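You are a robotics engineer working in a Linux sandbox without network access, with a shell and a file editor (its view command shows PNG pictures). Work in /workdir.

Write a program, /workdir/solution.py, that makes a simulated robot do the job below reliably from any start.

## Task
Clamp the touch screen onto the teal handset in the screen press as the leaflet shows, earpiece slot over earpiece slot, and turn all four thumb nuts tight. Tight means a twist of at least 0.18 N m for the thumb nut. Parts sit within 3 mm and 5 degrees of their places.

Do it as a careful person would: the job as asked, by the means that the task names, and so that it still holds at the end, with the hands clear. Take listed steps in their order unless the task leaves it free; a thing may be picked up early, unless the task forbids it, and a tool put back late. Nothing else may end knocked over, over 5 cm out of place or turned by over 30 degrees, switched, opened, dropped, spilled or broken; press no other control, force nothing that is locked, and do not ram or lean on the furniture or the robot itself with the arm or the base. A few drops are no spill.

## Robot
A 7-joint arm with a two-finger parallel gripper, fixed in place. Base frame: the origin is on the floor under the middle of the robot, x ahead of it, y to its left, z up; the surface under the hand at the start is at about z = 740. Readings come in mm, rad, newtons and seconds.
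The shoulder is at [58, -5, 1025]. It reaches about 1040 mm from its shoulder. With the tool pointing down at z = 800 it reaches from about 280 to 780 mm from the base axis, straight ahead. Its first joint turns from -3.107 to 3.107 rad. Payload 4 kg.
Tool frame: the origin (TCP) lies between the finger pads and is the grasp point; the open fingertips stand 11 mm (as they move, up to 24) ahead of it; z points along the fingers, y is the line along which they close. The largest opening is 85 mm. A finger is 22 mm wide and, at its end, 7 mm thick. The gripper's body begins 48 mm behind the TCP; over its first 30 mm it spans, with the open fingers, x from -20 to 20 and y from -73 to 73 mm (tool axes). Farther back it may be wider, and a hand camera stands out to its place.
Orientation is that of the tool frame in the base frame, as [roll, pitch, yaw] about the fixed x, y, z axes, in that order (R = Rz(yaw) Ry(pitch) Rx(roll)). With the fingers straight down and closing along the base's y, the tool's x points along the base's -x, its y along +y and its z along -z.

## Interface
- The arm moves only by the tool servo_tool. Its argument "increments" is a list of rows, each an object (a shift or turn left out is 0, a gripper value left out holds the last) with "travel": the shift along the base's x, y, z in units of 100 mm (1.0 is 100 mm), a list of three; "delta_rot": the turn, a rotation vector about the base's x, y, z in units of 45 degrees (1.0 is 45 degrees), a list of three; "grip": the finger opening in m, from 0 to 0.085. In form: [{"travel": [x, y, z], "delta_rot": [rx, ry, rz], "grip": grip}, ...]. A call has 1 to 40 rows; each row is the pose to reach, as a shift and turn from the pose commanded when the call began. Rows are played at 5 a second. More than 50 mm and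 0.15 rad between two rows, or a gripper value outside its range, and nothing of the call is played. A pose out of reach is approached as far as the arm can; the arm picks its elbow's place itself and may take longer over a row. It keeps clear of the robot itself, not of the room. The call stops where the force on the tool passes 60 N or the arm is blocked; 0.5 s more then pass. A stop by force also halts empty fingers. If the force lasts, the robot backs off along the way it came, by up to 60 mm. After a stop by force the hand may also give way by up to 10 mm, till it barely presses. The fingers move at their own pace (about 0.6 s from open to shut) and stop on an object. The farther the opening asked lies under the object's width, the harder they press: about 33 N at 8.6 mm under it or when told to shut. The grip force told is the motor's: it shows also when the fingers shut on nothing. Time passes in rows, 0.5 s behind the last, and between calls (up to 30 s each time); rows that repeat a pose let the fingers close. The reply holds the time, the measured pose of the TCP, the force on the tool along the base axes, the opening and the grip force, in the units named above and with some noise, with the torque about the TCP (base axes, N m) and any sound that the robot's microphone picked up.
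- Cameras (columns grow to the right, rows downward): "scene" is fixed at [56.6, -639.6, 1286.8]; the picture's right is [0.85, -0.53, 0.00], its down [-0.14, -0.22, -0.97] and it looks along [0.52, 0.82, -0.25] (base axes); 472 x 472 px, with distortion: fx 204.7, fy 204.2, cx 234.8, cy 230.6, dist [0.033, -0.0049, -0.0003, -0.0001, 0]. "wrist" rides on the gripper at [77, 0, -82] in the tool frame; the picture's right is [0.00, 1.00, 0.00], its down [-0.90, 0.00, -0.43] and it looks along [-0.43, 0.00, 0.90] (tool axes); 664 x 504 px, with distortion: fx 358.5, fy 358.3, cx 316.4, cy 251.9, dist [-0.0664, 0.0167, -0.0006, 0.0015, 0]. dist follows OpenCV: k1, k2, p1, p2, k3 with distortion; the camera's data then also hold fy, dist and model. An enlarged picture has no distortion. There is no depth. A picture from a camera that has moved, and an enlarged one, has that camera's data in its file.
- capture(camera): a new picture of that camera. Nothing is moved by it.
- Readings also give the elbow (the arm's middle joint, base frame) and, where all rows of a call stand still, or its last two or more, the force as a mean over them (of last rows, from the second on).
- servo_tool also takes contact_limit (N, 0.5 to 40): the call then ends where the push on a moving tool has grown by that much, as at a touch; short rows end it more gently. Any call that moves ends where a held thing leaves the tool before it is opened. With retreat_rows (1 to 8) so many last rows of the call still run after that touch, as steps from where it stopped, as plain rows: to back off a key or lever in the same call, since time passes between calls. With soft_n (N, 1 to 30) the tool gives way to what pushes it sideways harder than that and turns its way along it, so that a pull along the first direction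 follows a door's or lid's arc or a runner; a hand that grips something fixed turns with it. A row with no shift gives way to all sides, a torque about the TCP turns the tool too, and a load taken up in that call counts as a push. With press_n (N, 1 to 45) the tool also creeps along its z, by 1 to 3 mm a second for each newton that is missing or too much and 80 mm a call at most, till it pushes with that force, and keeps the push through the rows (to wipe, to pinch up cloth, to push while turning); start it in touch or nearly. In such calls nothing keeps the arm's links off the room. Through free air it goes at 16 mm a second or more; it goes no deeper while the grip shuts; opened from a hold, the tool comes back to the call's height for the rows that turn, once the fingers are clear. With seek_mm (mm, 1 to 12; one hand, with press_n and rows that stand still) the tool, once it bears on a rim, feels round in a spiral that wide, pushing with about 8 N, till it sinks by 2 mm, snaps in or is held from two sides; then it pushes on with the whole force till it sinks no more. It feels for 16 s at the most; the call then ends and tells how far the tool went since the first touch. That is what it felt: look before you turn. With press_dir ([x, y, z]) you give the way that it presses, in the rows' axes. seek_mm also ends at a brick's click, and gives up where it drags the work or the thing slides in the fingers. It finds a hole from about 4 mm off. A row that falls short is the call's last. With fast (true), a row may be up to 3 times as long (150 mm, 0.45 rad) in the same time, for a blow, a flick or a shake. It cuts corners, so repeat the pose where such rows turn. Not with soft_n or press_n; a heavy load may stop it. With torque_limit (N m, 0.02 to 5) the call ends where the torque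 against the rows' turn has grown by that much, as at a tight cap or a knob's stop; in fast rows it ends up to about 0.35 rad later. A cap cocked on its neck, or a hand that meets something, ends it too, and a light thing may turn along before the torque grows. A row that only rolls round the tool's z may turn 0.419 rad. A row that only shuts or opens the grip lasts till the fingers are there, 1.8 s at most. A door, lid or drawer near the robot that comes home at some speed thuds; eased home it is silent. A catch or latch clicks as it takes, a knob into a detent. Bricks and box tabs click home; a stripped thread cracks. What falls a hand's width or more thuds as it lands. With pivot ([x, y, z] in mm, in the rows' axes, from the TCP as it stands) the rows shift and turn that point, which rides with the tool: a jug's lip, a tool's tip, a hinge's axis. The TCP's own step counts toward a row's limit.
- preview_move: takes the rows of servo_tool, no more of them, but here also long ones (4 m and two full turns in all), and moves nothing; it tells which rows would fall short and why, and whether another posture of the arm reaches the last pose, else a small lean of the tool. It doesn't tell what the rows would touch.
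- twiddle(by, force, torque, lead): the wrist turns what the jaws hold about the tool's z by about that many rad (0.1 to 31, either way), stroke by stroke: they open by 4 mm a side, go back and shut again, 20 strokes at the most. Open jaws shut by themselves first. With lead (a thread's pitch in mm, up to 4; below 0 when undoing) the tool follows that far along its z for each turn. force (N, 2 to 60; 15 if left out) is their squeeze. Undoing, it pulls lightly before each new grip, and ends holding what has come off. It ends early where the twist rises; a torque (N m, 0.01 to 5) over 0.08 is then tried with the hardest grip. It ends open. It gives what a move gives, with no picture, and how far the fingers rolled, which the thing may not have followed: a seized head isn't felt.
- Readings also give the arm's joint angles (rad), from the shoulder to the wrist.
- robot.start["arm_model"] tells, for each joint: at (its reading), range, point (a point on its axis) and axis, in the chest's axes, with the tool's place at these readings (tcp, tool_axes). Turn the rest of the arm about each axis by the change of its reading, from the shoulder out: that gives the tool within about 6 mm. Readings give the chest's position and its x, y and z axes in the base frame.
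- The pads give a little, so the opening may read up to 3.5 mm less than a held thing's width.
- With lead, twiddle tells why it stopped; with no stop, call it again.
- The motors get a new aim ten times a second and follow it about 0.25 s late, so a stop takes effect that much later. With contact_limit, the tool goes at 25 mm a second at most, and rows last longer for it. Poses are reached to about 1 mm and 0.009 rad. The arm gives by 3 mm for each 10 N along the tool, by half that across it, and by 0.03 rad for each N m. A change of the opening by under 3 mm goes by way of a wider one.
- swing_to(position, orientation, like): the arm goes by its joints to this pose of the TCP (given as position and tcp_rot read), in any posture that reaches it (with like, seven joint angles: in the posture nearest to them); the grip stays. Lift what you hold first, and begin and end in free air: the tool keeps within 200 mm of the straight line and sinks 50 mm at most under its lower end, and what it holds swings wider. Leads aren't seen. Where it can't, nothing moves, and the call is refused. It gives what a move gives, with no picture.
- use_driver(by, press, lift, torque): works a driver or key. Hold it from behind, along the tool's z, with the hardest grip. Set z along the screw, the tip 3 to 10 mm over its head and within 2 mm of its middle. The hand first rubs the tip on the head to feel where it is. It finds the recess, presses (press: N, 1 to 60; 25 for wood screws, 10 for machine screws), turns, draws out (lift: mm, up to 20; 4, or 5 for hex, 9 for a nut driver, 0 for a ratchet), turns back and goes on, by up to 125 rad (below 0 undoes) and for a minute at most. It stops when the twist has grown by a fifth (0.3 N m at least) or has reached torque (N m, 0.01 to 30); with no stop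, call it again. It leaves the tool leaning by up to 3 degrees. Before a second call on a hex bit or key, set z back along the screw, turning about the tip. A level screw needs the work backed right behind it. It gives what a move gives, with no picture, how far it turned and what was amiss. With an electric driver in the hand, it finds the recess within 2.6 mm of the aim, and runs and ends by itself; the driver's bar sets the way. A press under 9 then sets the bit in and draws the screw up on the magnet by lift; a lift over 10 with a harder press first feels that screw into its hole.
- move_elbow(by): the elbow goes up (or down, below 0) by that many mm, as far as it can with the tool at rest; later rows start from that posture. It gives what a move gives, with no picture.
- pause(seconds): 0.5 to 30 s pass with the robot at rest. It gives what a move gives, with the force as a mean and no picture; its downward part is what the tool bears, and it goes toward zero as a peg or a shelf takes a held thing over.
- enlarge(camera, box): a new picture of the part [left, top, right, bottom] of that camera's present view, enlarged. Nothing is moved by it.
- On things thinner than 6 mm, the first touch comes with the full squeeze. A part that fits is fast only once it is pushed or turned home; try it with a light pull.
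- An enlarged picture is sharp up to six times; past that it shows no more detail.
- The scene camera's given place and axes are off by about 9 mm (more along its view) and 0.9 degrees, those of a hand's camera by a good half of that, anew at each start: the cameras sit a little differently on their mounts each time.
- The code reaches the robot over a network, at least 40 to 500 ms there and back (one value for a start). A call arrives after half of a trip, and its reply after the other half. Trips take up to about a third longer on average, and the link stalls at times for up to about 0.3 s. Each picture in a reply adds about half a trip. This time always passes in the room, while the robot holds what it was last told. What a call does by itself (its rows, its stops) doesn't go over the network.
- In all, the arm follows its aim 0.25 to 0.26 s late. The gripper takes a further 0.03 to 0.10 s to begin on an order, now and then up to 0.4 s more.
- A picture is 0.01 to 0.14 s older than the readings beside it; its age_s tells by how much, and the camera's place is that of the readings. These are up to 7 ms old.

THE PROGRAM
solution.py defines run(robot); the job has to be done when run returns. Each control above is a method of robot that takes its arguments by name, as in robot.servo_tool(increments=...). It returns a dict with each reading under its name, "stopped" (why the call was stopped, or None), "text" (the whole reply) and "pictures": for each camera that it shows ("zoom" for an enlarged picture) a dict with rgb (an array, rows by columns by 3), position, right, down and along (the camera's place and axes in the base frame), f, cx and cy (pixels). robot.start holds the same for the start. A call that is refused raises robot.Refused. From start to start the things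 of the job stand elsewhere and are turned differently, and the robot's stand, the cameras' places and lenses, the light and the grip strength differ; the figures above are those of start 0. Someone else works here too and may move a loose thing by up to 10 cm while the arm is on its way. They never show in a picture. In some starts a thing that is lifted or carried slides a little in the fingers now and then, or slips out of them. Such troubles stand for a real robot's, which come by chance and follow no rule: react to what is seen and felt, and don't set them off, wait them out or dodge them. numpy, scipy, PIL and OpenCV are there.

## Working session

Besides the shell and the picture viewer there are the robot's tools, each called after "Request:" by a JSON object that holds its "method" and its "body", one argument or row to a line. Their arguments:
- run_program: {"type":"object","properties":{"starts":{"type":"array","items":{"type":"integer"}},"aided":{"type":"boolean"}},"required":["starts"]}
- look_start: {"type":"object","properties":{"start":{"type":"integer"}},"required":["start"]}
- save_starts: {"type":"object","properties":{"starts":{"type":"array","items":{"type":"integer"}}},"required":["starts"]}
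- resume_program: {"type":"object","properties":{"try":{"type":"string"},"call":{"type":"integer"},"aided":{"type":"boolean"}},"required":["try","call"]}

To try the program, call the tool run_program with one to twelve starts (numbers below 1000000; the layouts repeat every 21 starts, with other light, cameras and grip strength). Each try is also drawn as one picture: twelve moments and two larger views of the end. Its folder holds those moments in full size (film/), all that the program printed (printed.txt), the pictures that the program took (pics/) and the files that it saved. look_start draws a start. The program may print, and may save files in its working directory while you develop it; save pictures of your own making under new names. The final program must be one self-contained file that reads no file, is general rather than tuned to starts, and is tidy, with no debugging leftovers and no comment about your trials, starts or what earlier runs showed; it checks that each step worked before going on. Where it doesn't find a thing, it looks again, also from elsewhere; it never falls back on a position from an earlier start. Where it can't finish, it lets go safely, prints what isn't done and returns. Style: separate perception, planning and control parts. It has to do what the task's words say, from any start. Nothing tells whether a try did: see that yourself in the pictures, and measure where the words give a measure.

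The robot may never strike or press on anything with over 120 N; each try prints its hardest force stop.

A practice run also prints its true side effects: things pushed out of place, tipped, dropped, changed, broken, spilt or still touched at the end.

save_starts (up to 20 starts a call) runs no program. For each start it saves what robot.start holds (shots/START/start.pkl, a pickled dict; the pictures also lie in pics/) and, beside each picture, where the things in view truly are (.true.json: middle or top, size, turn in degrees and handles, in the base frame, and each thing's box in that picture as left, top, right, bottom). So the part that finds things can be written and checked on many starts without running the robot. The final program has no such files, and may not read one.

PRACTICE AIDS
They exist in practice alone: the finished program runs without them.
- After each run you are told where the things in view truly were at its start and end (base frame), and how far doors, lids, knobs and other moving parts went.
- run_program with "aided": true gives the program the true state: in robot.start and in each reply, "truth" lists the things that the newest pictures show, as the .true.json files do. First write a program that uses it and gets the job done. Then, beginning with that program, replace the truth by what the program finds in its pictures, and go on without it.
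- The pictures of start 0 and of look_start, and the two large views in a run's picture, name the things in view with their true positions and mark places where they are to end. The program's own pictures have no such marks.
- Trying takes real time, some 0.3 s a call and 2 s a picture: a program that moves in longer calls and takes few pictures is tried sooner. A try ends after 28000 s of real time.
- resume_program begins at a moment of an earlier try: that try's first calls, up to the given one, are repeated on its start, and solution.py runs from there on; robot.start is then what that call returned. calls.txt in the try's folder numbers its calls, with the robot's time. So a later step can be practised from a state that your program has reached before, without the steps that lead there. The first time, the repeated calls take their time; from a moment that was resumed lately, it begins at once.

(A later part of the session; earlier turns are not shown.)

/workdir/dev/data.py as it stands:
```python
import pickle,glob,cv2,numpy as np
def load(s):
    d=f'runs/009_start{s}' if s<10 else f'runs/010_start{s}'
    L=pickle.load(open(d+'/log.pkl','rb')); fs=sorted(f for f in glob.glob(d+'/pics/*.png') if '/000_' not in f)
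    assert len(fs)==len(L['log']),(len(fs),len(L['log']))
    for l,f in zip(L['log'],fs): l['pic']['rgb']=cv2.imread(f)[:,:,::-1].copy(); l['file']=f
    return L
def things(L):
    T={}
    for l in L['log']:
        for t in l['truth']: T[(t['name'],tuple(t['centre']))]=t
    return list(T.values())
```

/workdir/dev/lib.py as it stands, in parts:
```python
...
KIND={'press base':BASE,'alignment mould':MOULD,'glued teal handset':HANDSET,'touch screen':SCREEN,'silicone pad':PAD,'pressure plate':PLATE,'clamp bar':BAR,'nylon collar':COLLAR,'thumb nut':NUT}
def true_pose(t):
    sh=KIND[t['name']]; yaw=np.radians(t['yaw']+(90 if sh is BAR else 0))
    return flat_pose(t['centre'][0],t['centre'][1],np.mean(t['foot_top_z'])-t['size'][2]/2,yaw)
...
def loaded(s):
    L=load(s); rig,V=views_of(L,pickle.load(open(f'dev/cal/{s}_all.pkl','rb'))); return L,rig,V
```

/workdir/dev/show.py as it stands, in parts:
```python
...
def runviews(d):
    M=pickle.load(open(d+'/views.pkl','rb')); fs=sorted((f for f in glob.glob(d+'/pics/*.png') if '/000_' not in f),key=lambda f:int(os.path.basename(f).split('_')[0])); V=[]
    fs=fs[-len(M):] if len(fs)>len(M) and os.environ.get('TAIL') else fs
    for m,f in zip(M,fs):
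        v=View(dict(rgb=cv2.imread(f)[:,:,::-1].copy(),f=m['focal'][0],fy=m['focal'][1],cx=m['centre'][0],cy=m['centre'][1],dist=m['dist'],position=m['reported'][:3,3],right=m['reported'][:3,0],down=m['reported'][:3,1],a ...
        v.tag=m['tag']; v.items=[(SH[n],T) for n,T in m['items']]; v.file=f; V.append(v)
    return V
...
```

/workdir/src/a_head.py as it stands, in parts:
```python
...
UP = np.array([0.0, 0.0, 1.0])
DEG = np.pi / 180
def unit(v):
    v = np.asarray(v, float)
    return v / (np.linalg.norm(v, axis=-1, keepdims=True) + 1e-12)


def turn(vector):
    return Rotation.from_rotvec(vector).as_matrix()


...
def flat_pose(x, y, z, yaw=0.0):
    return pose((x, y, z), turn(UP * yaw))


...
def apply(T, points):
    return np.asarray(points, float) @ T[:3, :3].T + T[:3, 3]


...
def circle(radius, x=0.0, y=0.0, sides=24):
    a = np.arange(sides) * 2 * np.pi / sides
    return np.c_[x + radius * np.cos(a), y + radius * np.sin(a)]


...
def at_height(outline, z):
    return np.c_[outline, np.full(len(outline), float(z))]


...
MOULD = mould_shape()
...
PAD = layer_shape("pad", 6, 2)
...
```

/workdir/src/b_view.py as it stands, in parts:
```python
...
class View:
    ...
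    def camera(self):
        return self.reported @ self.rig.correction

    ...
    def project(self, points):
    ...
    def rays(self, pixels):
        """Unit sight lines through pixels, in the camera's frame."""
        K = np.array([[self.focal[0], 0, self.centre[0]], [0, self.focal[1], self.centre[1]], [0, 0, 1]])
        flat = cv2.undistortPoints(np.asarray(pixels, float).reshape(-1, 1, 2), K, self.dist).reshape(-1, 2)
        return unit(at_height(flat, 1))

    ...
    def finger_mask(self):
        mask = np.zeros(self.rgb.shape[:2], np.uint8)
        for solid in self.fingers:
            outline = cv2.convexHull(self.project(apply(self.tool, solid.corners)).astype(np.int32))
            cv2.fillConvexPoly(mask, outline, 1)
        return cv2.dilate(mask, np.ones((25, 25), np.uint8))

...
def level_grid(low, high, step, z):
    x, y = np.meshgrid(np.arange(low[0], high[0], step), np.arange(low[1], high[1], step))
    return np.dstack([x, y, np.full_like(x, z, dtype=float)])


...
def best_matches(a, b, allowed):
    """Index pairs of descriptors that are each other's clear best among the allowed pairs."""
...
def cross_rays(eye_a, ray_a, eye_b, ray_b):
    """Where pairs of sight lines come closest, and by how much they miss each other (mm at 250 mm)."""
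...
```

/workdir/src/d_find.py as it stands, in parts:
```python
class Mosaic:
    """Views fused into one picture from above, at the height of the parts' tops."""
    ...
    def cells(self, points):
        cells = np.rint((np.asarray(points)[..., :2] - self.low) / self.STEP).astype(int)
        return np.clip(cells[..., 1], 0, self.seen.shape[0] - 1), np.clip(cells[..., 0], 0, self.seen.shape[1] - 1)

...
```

View /workdir/view/a.png

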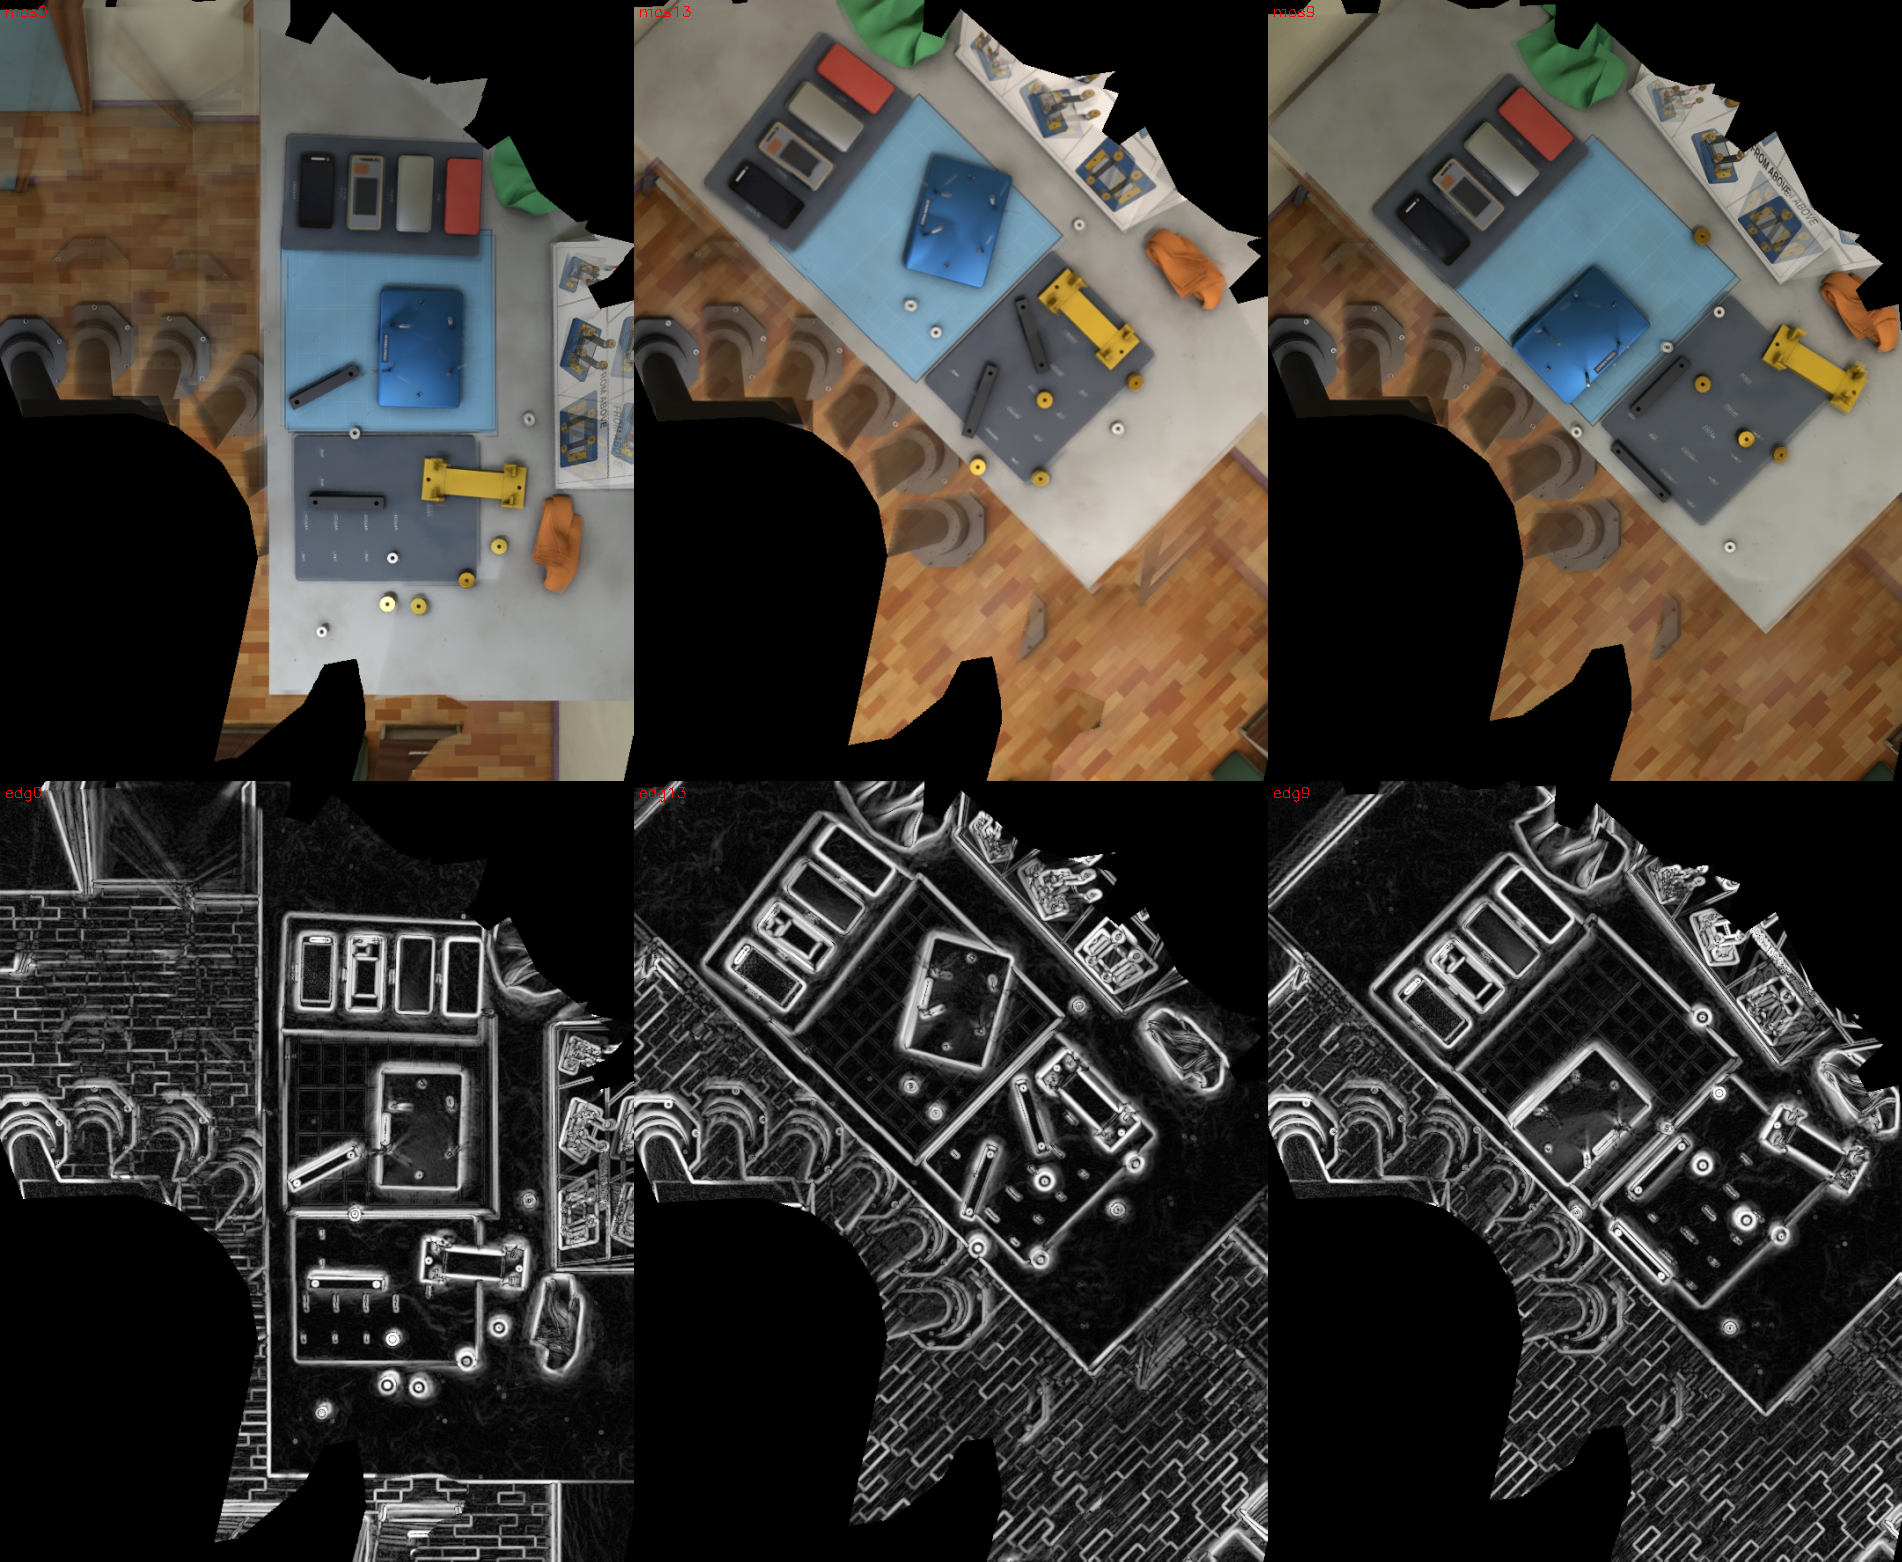

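```bash
cd /workdir && cat > dev/tcol.py <<'E'
from lib import *
import colorsys,collections
def probes(sh):
    if sh.symmetry>2: return at_height(circle(sh.radius*0.68,sides=16),sh.size[2])
    w=0.3*sh.size[1] if sh is not MOULD else 15
    return level_grid((-.35*sh.size[0],-w),(.36*sh.size[0],w+.1),w/2,sh.size[2]).reshape(-1,3)
def hsv(c): h,s,v=colorsys.rgb_to_hsv(*c); return [(h*360+60)%360-60,s,v]
S=collections.defaultdict(list); S2=collections.defaultdict(list)
for s in range(20):
    L,rig,V=loaded(s); M=Mosaic.__new__(Mosaic); M.__dict__=pickle.load(open(f'/tmp/mos{s}.pkl','rb'))
    for th in things(L):
        if th['name'] in KIND:
            sh=KIND[th['name']]; T=true_pose(th); c=np.median(M.colour[M.cells(apply(T,probes(sh)))],axis=0); S[sh.name].append(hsv(c))
    for v in V[15:]:
        th=v.thing; sh=KIND[th['name']]; T=true_pose(th); u=v.project(apply(T,probes(sh))).round().astype(int); S2[sh.name].append(hsv(np.median(v.rgb[u[:,1],u[:,0]],axis=0)))
    b=[t for t in things(L) if t['name']=='clamp parts board']
    if b: S['board'].append(hsv(np.median(M.colour[M.cells(apply(flat_pose(*b[0]['centre']),probes(PAD)))],axis=0)))
for X in (S,S2):
  for k,v in X.items(): v=np.array(v); print('%-8s'%k,v.min(0),np.median(v,0),v.max(0))
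  print()
E
python3 dev/tcol.py
cat > dev/tleaf.py <<'E'
from lib import *
from show import runviews
def tall_points(views):
    sift=cv2.SIFT_create(contrastThreshold=0.015); F=[]
    for v in views:
        k,d=sift.detectAndCompute(cv2.cvtColor(v.rgb,cv2.COLOR_RGB2GRAY),1-v.finger_mask())
        F.append((v.camera[:3,3],v.rays([p.pt for p in k])@v.camera[:3,:3].T,d))
    P=[]
    for (ea,ra,da),(eb,rb,db) in zip(F,F[1:]):
        n=unit(np.cross(eb-ea,ra)); i,j=best_matches(da,db,np.abs(n@rb.T)<0.005)
        P.append(cross_rays(ea,ra[i],eb,rb[j])[0])
    return np.vstack(P)
for s in list(range(20))+[100,102,104,111,113,119]:
    if s<100: L,rig,V=loaded(s); B=V[6:12]; lf=[t for t in things(L) if t['name']=='leaflet']
    else:
        V=runviews(f'runs/012_start{s-100}'); B=[v for v in V if v.tag=='B']
        for v in B: v.rig.correction=pickle.load(open(f'dev/cal/{s-100}_ABCO.pkl','rb'))
        lf=[t for t in things(load(s-100)) if t['name']=='leaflet']
    P=tall_points(B); P=P[(P[:,2]>760)&(P[:,2]<1000)]
    best=(0,)
    for yaw in np.arange(-60,120,1.):
        for lean in (15,20,25,30,35):
            n=turn(UP*yaw*DEG)@[np.cos(lean*DEG),0,-np.sin(lean*DEG)]; d=(P-[60,0,740])@n
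            c=(np.abs(d[:,None]-d[None])<3).sum(1)
            if len(c) and c.max()>best[0]: best=(c.max(),yaw,lean,P[np.abs(d-d[c.argmax()])<4])
    Q=best[3]; c=Q.mean(0); n=np.linalg.svd(Q-c)[2][2]; n*=np.sign(n[:2]@c[:2]); t=unit(np.cross(UP,n)); tt=(Q-[60,0,0])@t
    foot=(c-[60,0,740])@n/np.hypot(*n[:2])
    tr=''
    if lf: 
        l=np.array(lf[0]['centre'])-[60,0,0]; y=np.radians(lf[0]['yaw']); tr='true yaw %.0f d %.0f t %.0f z %.0f'%(lf[0]['yaw']+90,l@[-np.sin(y),np.cos(y),0],l@[-np.cos(y),-np.sin(y),0],l[2])
    print(s,len(P),best[:3],'yaw %.1f lean %.1f foot %.0f t %.0f..%.0f z..%.0f'%(np.degrees(np.arctan2(n[1],n[0])),np.degrees(np.arcsin(-n[2])),foot,tt.min(),tt.max(),Q[:,2].max()),tr)
print(lf)
E
python3 dev/tleaf.py
```

```text
base     [203.82   0.62  84.66] [210.68   0.66 122.41] [213.69   0.69 194.61]
mould    [ 42.02   0.64 177.36] [ 45.04   0.71 206.71] [ 47.77   0.79 245.23]
handset  [-47.18   0.01  41.63] [115.12   0.05  58.56] [232.83   0.1   73.44]
screen   [204.65   0.11  26.85] [223.84   0.21  31.78] [242.63   0.31  40.34]
pad      [  3.94   0.6  126.43] [  6.3    0.66 143.57] [  9.28   0.68 184.46]
plate    [34.41  0.03 98.17] [ 60.78   0.07 119.8 ] [148.55   0.16 151.85]
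bar      [-41.37   0.01  40.09] [220.96   0.06  70.17] [290.58   0.19 102.9 ]
collar   [ 19.71   0.   136.27] [ 48.13   0.05 216.45] [223.3    0.11 253.  ]
nut      [38.88  0.03 99.86] [ 44.45   0.66 189.81] [ 60.     0.85 255.  ]
board    [181.16   0.09  83.95] [214.69   0.12  97.02] [224.51   0.21 125.71]

collar   [  0.   0. 138.] [ 45.37   0.07 200.5 ] [214.84   0.13 255.  ]
nut      [38.55  0.08 71.5 ] [ 42.29   0.77 136.25] [ 60.     0.88 255.  ]
mould    [ 41.25   0.5  139.  ] [ 44.54   0.74 186.5 ] [ 54.8    0.81 255.  ]
bar      [-60.   0.  31.] [220.     0.05  57.  ] [280.    0.2 104. ]
base     [204.71   0.62  64.  ] [210.69   0.66 114.  ] [214.77   0.71 219.  ]
pad      [  3.57   0.6  104.  ] [  7.08   0.67 136.  ] [  9.9   0.7 187. ]
plate    [ 0.  0. 94.] [ 60.     0.08 119.5 ] [270.     0.18 168.  ]
handset  [-45.   0.  43.] [60.    0.06 57.5 ] [220.     0.12  95.  ]
screen   [210.     0.05  25.  ] [225.     0.16  34.  ] [252.    0.3  48. ]

0 36 (np.int64(13), np.float64(-1.0), 35) yaw 0.3 lean 27.8 foot 758 t 158..489 z..825 true yaw 0 d 854 t 327 z 873
1 26 (np.int64(17), np.float64(45.0), 30) yaw 45.0 lean 30.4 foot 732 t -142..367 z..881 true yaw 45 d 834 t 181 z 873
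2 53 (np.int64(29), np.float64(46.0), 30) yaw 45.4 lean 29.8 foot 728 t -104..247 z..881 true yaw 45 d 829 t 76 z 873
3 33 (np.int64(23), np.float64(49.0), 30) yaw 48.8 lean 31.5 foot 806 t -134..228 z..831 true yaw 49 d 909 t 32 z 873
4 32 (np.int64(11), np.float64(41.0), 35) yaw 42.2 lean 32.8 foot 842 t 18..297 z..785 
5 44 (np.int64(18), np.float64(37.0), 30) yaw 37.1 lean 29.7 foot 727 t 88..397 z..864 true yaw 38 d 829 t 249 z 873
6 27 (np.int64(24), np.float64(48.0), 30) yaw 48.4 lean 30.6 foot 810 t -202..200 z..844 true yaw 49 d 911 t -11 z 873
7 48 (np.int64(29), np.float64(40.0), 30) yaw 40.1 lean 29.0 foot 800 t -14..352 z..852 true yaw 40 d 897 t 200 z 873
8 41 (np.int64(34), np.float64(43.0), 30) yaw 43.4 lean 29.4 foot 819 t -63..297 z..841 true yaw 43 d 918 t 124 z 873
9 38 (np.int64(23), np.float64(38.0), 25) yaw 37.8 lean 25.6 foot 830 t -12..321 z..832 true yaw 38 d 925 t 156 z 873
10 49 (np.int64(28), np.float64(47.0), 30) yaw 46.9 lean 30.7 foot 817 t -386..138 z..838 true yaw 47 d 918 t -59 z 873
11 44 (np.int64(29), np.float64(45.0), 30) yaw 45.0 lean 30.0 foot 794 t -155..177 z..857 true yaw 45 d 894 t -25 z 873
12 19 (np.int64(11), np.float64(40.0), 30) yaw 40.5 lean 29.1 foot 740 t 4..275 z..863 true yaw 41 d 840 t 158 z 873
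13 44 (np.int64(21), np.float64(43.0), 30) yaw 43.4 lean 29.5 foot 850 t -155..343 z..824 true yaw 43 d 949 t 176 z 873
14 66 (np.int64(20), np.float64(-5.0), 30) yaw -5.0 lean 30.1 foot 768 t -70..435 z..832 true yaw -6 d 862 t 300 z 873
15 27 (np.int64(17), np.float64(47.0), 30) yaw 47.3 lean 31.4 foot 754 t -197..223 z..878 true yaw 47 d 857 t 18 z 873
16 50 (np.int64(21), np.float64(46.0), 30) yaw 46.3 lean 28.4 foot 787 t -128..201 z..859 
17 34 (np.int64(19), np.float64(40.0), 30) yaw 40.2 lean 30.7 foot 737 t -28..282 z..899 true yaw 40 d 838 t 105 z 873
18 45 (np.int64(32), np.float64(43.0), 30) yaw 43.0 lean 30.0 foot 768 t -112..257 z..876 true yaw 43 d 869 t 58 z 873
19 51 (np.int64(33), np.float64(46.0), 30) yaw 45.8 lean 30.5 foot 734 t -190..297 z..901 
100 132 (np.int64(80), np.float64(0.0), 30) yaw 0.3 lean 29.7 foot 756 t 38..499 z..877 true yaw 0 d 854 t 327 z 873
102 125 (np.int64(89), np.float64(45.0), 30) yaw 45.1 lean 30.4 foot 727 t -259..277 z..902 true yaw 45 d 829 t 76 z 873
104 58 (np.int64(38), np.float64(42.0), 30) yaw 42.0 lean 30.2 foot 843 t 28..369 z..805 
111 120 (np.int64(84), np.float64(45.0), 30) yaw 44.7 lean 30.3 foot 793 t -224..176 z..862 true yaw 45 d 894 t -25 z 873
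113 116 (np.int64(87), np.float64(43.0), 30) yaw 43.5 lean 30.7 foot 850 t -134..352 z..826 true yaw 43 d 949 t 176 z 873
119 142 (np.int64(116), np.float64(46.0), 30) yaw 45.8 lean 30.2 foot 735 t -143..317 z..917 
[]
```

```bash
cd /workdir && ls && wc -l src/* dev/*.py && cat src/a_head.py
```

```text
dev
pics
runs
shots
solution.py
src
start0
view
  252 src/a_head.py
  176 src/b_view.py
   82 src/c_fit.py
   50 src/d_find.py
   56 src/m_kin.py
  116 src/s_arm.py
   39 dev/base.py
    4 dev/build.py
    3 dev/c.py
   67 dev/cal0.py
  101 dev/collect.py
    5 dev/consts.py
   64 dev/ctl0.py
   12 dev/data.py
   10 dev/dbg.py
   20 dev/lay.py
   30 dev/lib.py
   17 dev/sheet.py
   20 dev/show.py
   17 dev/t1.py
   30 dev/t2.py
   30 dev/t3.py
   15 dev/t4.py
   12 dev/t5.py
    7 dev/t6.py
    9 dev/tcal.py
   20 dev/tcal2.py
   20 dev/tcol.py
    9 dev/tfit.py
   10 dev/tile.py
   32 dev/tleaf.py
   15 dev/tmos.py
   68 dev/x1.py
   17 dev/x2.py
 1435 total
"""Assemble the screen press: mould, handset, screen, pad, plate, two bars, four collars, four nuts.

The file has five parts: geometry, perception, planning, control and the job itself.
Lengths are in mm, angles in rad. A pose is a 4 x 4 matrix, in the base frame unless said otherwise.
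"""
import itertools
from dataclasses import dataclass, field

import cv2
import numpy as np
from scipy import fft, ndimage
from scipy.optimize import least_squares
from scipy.spatial import ConvexHull
from scipy.spatial.transform import Rotation

# ======================================================================================
# Geometry
# ======================================================================================

UP = np.array([0.0, 0.0, 1.0])
DEG = np.pi / 180


def unit(v):
    v = np.asarray(v, float)
    return v / (np.linalg.norm(v, axis=-1, keepdims=True) + 1e-12)


def turn(vector):
    return Rotation.from_rotvec(vector).as_matrix()


def turn_vector(R):
    return Rotation.from_matrix(R[:3, :3]).as_rotvec()


def wrap(angle):
    return (angle + np.pi) % (2 * np.pi) - np.pi


def pose(p=(0, 0, 0), R=None):
    T = np.eye(4)
    T[:3, 3] = p
    if R is not None:
        T[:3, :3] = R
    return T


def flat_pose(x, y, z, yaw=0.0):
    return pose((x, y, z), turn(UP * yaw))


def inverse(T):
    return pose(-T[:3, :3].T @ T[:3, 3], T[:3, :3].T)


def apply(T, points):
    return np.asarray(points, float) @ T[:3, :3].T + T[:3, 3]


def shifted(T, step):
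    return pose(T[:3, 3] + step, T[:3, :3])


def between(A, B, share):
    R = turn(share * turn_vector(B[:3, :3] @ A[:3, :3].T)) @ A[:3, :3]
    return pose(A[:3, 3] + share * (B[:3, 3] - A[:3, 3]), R)


def gap(A, B):
    """Distance and angle from one pose to another."""
    return np.linalg.norm(A[:3, 3] - B[:3, 3]), np.linalg.norm(turn_vector(A[:3, :3] @ B[:3, :3].T))


def swing(a, b):
    """The smallest turn, as a vector, that takes direction a to direction b."""
    axis = np.cross(a, b)
    return unit(axis) * np.arctan2(np.linalg.norm(axis), np.dot(a, b))


def tilt_of(T):
    return np.arccos(np.clip(T[2, 2], -1, 1))


def yaw_of(T):
    return np.arctan2(T[1, 0], T[0, 0])


def box(x0, x1, y0, y1):
    (x0, x1), (y0, y1) = sorted((x0, x1)), sorted((y0, y1))
    return np.array([(x0, y0), (x1, y0), (x1, y1), (x0, y1)], float)


def circle(radius, x=0.0, y=0.0, sides=24):
    a = np.arange(sides) * 2 * np.pi / sides
    return np.c_[x + radius * np.cos(a), y + radius * np.sin(a)]


def rounded(length, width, radius):
    corners = []
    for k, (sx, sy) in enumerate(((1, 1), (-1, 1), (-1, -1), (1, -1))):
        a = (k + np.linspace(0, 1, 6)) * np.pi / 2
        corners.append(np.c_[sx * (length / 2 - radius) + radius * np.cos(a),
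                             sy * (width / 2 - radius) + radius * np.sin(a)])
    return np.vstack(corners)


def at_height(outline, z):
    return np.c_[outline, np.full(len(outline), float(z))]


def along_outline(outline, spacing):
    """Evenly spread points on a counter-clockwise outline, with the tangent at each."""
    sides = np.roll(outline, -1, axis=0) - outline
    ends = np.cumsum(np.linalg.norm(sides, axis=1))
    count = max(12, int(ends[-1] / spacing))
    s = (np.arange(count) + 0.5) * ends[-1] / count
    k = np.searchsorted(ends, s)
    tangents = unit(sides)[k]
    return outline[k] + sides[k] - tangents * (ends[k] - s)[:, None], tangents


class Solid:
    """A convex body: the points p with normals @ p + offsets <= 0."""

    def __init__(self, corners):
        self.corners = np.asarray(corners, float)
        planes = np.unique(ConvexHull(self.corners).equations.round(5), axis=0)
        self.normals, self.offsets = planes[:, :3], planes[:, 3]

    @classmethod
    def prism(cls, outline, low, high):
        return cls(np.vstack([at_height(outline, low), at_height(outline, high)]))

    def distance(self, points):
        """A lower bound of the distance to each point; below 0 inside."""
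        return (points @ self.normals.T + self.offsets).max(axis=-1)

    def hides(self, points, eye, grow=0.0):
        """Whether the sight line from each point to the eye passes through the body."""
        start = points @ self.normals.T + self.offsets - grow
        rate = (self.normals @ eye + self.offsets - grow) - start
        t = -start / np.where(np.abs(rate) < 1e-9, 1e-9, rate)
        enter = np.where(rate < 0, t, 0).max(axis=1)
        leave = np.where(rate >= 0, t, 1).min(axis=1)
        return np.maximum(enter, 0) < np.minimum(leave, 1)


class Shape:
    """A part's bodies and the edges that a picture shows of it. Its origin is the middle of its underside."""

    def __init__(self, name, size, spacing, symmetry):
        self.name, self.size, self.spacing, self.symmetry = name, np.array(size, float), spacing, symmetry
        self.radius = size[0] / 2 if symmetry > 2 else np.hypot(size[0], size[1]) / 2
        self.solids, self.walls = [], []
        self.points, self.tangents, self.weights = np.zeros((0, 3)), np.zeros((0, 3)), np.zeros(0)

    def edge(self, outline, z, weight=1.0, inset=0.0):
        points, tangents = along_outline(outline, self.spacing)
        points = points + inset * np.c_[-tangents[:, 1], tangents[:, 0]]
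        self.points = np.vstack([self.points, at_height(points, z)])
        self.tangents = np.vstack([self.tangents, at_height(tangents, 0)])
        self.weights = np.r_[self.weights, np.full(len(points), weight)]
        return self

    def body(self, outline, low, high, bevel=0.2, top=1.0, foot=0.5, wall=1.0):
        """Adds an upright prism; top, foot and wall weigh its edges."""
        middle, extent = outline.mean(axis=0), np.ptp(outline, axis=0)
        core = middle + (outline - middle) * (1 - 2 * (bevel + 0.05) / extent)
        self.solids.append(Solid.prism(core, low + bevel + 0.05, high - bevel - 0.05))
        if top:
            self.edge(outline, high - bevel, top, bevel)
        if foot:
            self.edge(outline, low + bevel, foot, bevel)
        if wall and high - low > 2 * self.spacing:
            self.walls.append((outline, np.arange(low + self.spacing, high - self.spacing / 2, self.spacing), wall))
        return self

    def edges(self, eye):
        """The edge points in sight from the eye (in the part's frame), their tangents and their weights."""
        points, tangents, weights = [self.points], [self.tangents], [self.weights]
        for outline, heights, weight in self.walls:
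            side, sight = np.roll(outline, -1, axis=0) - outline, eye[:2] - outline
            facing = side[:, 1] * sight[:, 0] - side[:, 0] * sight[:, 1] > 0
            for corner in outline[facing != np.roll(facing, 1)]:
                points.append(np.c_[np.tile(corner, (len(heights), 1)), heights])
                tangents.append(np.tile(UP, (len(heights), 1)))
                weights.append(np.full(len(heights), weight))
        points, tangents, weights = np.vstack(points), np.vstack(tangents), np.concatenate(weights)
        seen = ~np.any([solid.hides(points, eye) for solid in self.solids], axis=0)
        return points[seen], tangents[seen], weights[seen]


STUDS = [(38, 52), (38, -52), (-38, 52), (-38, -52)]
STUD_TOP = 78.0
SLOT = box(-57.7, -53.7, -11.5, 11.5)
LAYER = rounded(126, 58, 7)


def base_shape():
    shape = Shape("base", (200, 140, 16), 3.0, 2).body(rounded(200, 140, 8), 0, 16, bevel=0.5)
    for x, y in STUDS:
        shape.body(circle(3, x, y), 16, STUD_TOP - 2, top=0, foot=0).edge(circle(2, x, y), STUD_TOP, 0.5)
    for x in (-78, 78):
        shape.body(circle(3, x, 0), 16, 21.5, top=0, foot=0.5)
    return shape


def mould_shape():
    shape = Shape("mould", (174, 70, 8), 2.5, 2).body(box(-50, 50, -22, 22), 0, 8)
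    for sx in (-1, 1):
        shape.body(box(sx * 50, sx * 86.8, -34.8, 34.8), 0, 8).edge(circle(3.7, sx * 78, 0), 8, 2.0)
        for sy in (-1, 1):
            shape.body(box(sx * 50, sx * 68.2, sy * 29.7, sy * 34.8), 8, 28, top=0.4, foot=0, wall=0.5)
            shape.body(box(sx * 63.3, sx * 68.2, sy * 16.5, sy * 29.7), 8, 28, top=0.4, foot=0, wall=0.5)
    return shape


def layer_shape(name, thickness, symmetry):
    return Shape(name, (126, 58, thickness), 2.5, symmetry).body(LAYER, 0, thickness)


BASE = base_shape()
MOULD = mould_shape()
HANDSET = (layer_shape("handset", 7, 1).edge(SLOT, 7).edge(circle(3, -55.5, 17), 7)
           .edge(box(-25, 37, -19.5, 19.5), 7).edge(box(-49, -31.5, -21, 3.5), 7))
SCREEN = layer_shape("screen", 3, 1).edge(SLOT, 3, 2.0).edge(circle(3, -55.5, 17), 3)
PAD = layer_shape("pad", 6, 2)
PLATE = layer_shape("plate", 10, 2)
BAR = (Shape("bar", (128, 20, 12), 2.0, 2).body(box(-64, 64, -10, 10), 0, 12)
       .edge(circle(3.9, -52, 0), 12, 3.0).edge(circle(3.9, 52, 0), 12, 3.0))
COLLAR = Shape("collar", (18, 18, 9), 0.8, 360).body(circle(9, sides=36), 0, 9).edge(circle(3.7), 9, 1.5)
NUT = Shape("nut", (28, 28, 13), 1.0, 12).body(circle(14, sides=12), 0, 13).edge(circle(3.4), 13, 1.5)


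def fingertip(opening):
    """How far the fingertips stand ahead of the TCP at an opening."""
    return 24.3 - 57.15 * (1 - np.sqrt(1 - ((opening / 2 - 5.9) / 57.15) ** 2))


def finger_solids(opening):
    """The pads and their linkages, in the tool frame."""
    tip, y = fingertip(opening), opening / 2
    solids = []
    for s in (-1, 1):
        solids.append(Solid.prism(box(-11, 11, s * y, s * (y + 7.5)), tip - 38, tip))
        solids.append(Solid(np.vstack([at_height(box(-8, 8, s * (y + 6), s * (y + 10)), tip - 14),
                                       at_height(box(-14, 14, s * (y + 2), s * (y + 22)), tip - 38)])))
        solids.append(Solid(np.vstack([at_height(box(-20, 20, s * (y + 1), s * (y + 31)), tip - 38),
                                       at_height(box(-20, 20, s * (y + 1), s * (y + 33)), tip - 58),
                                       at_height(box(-20, 20, 0, s * 68), -85)])))
    return solids
```

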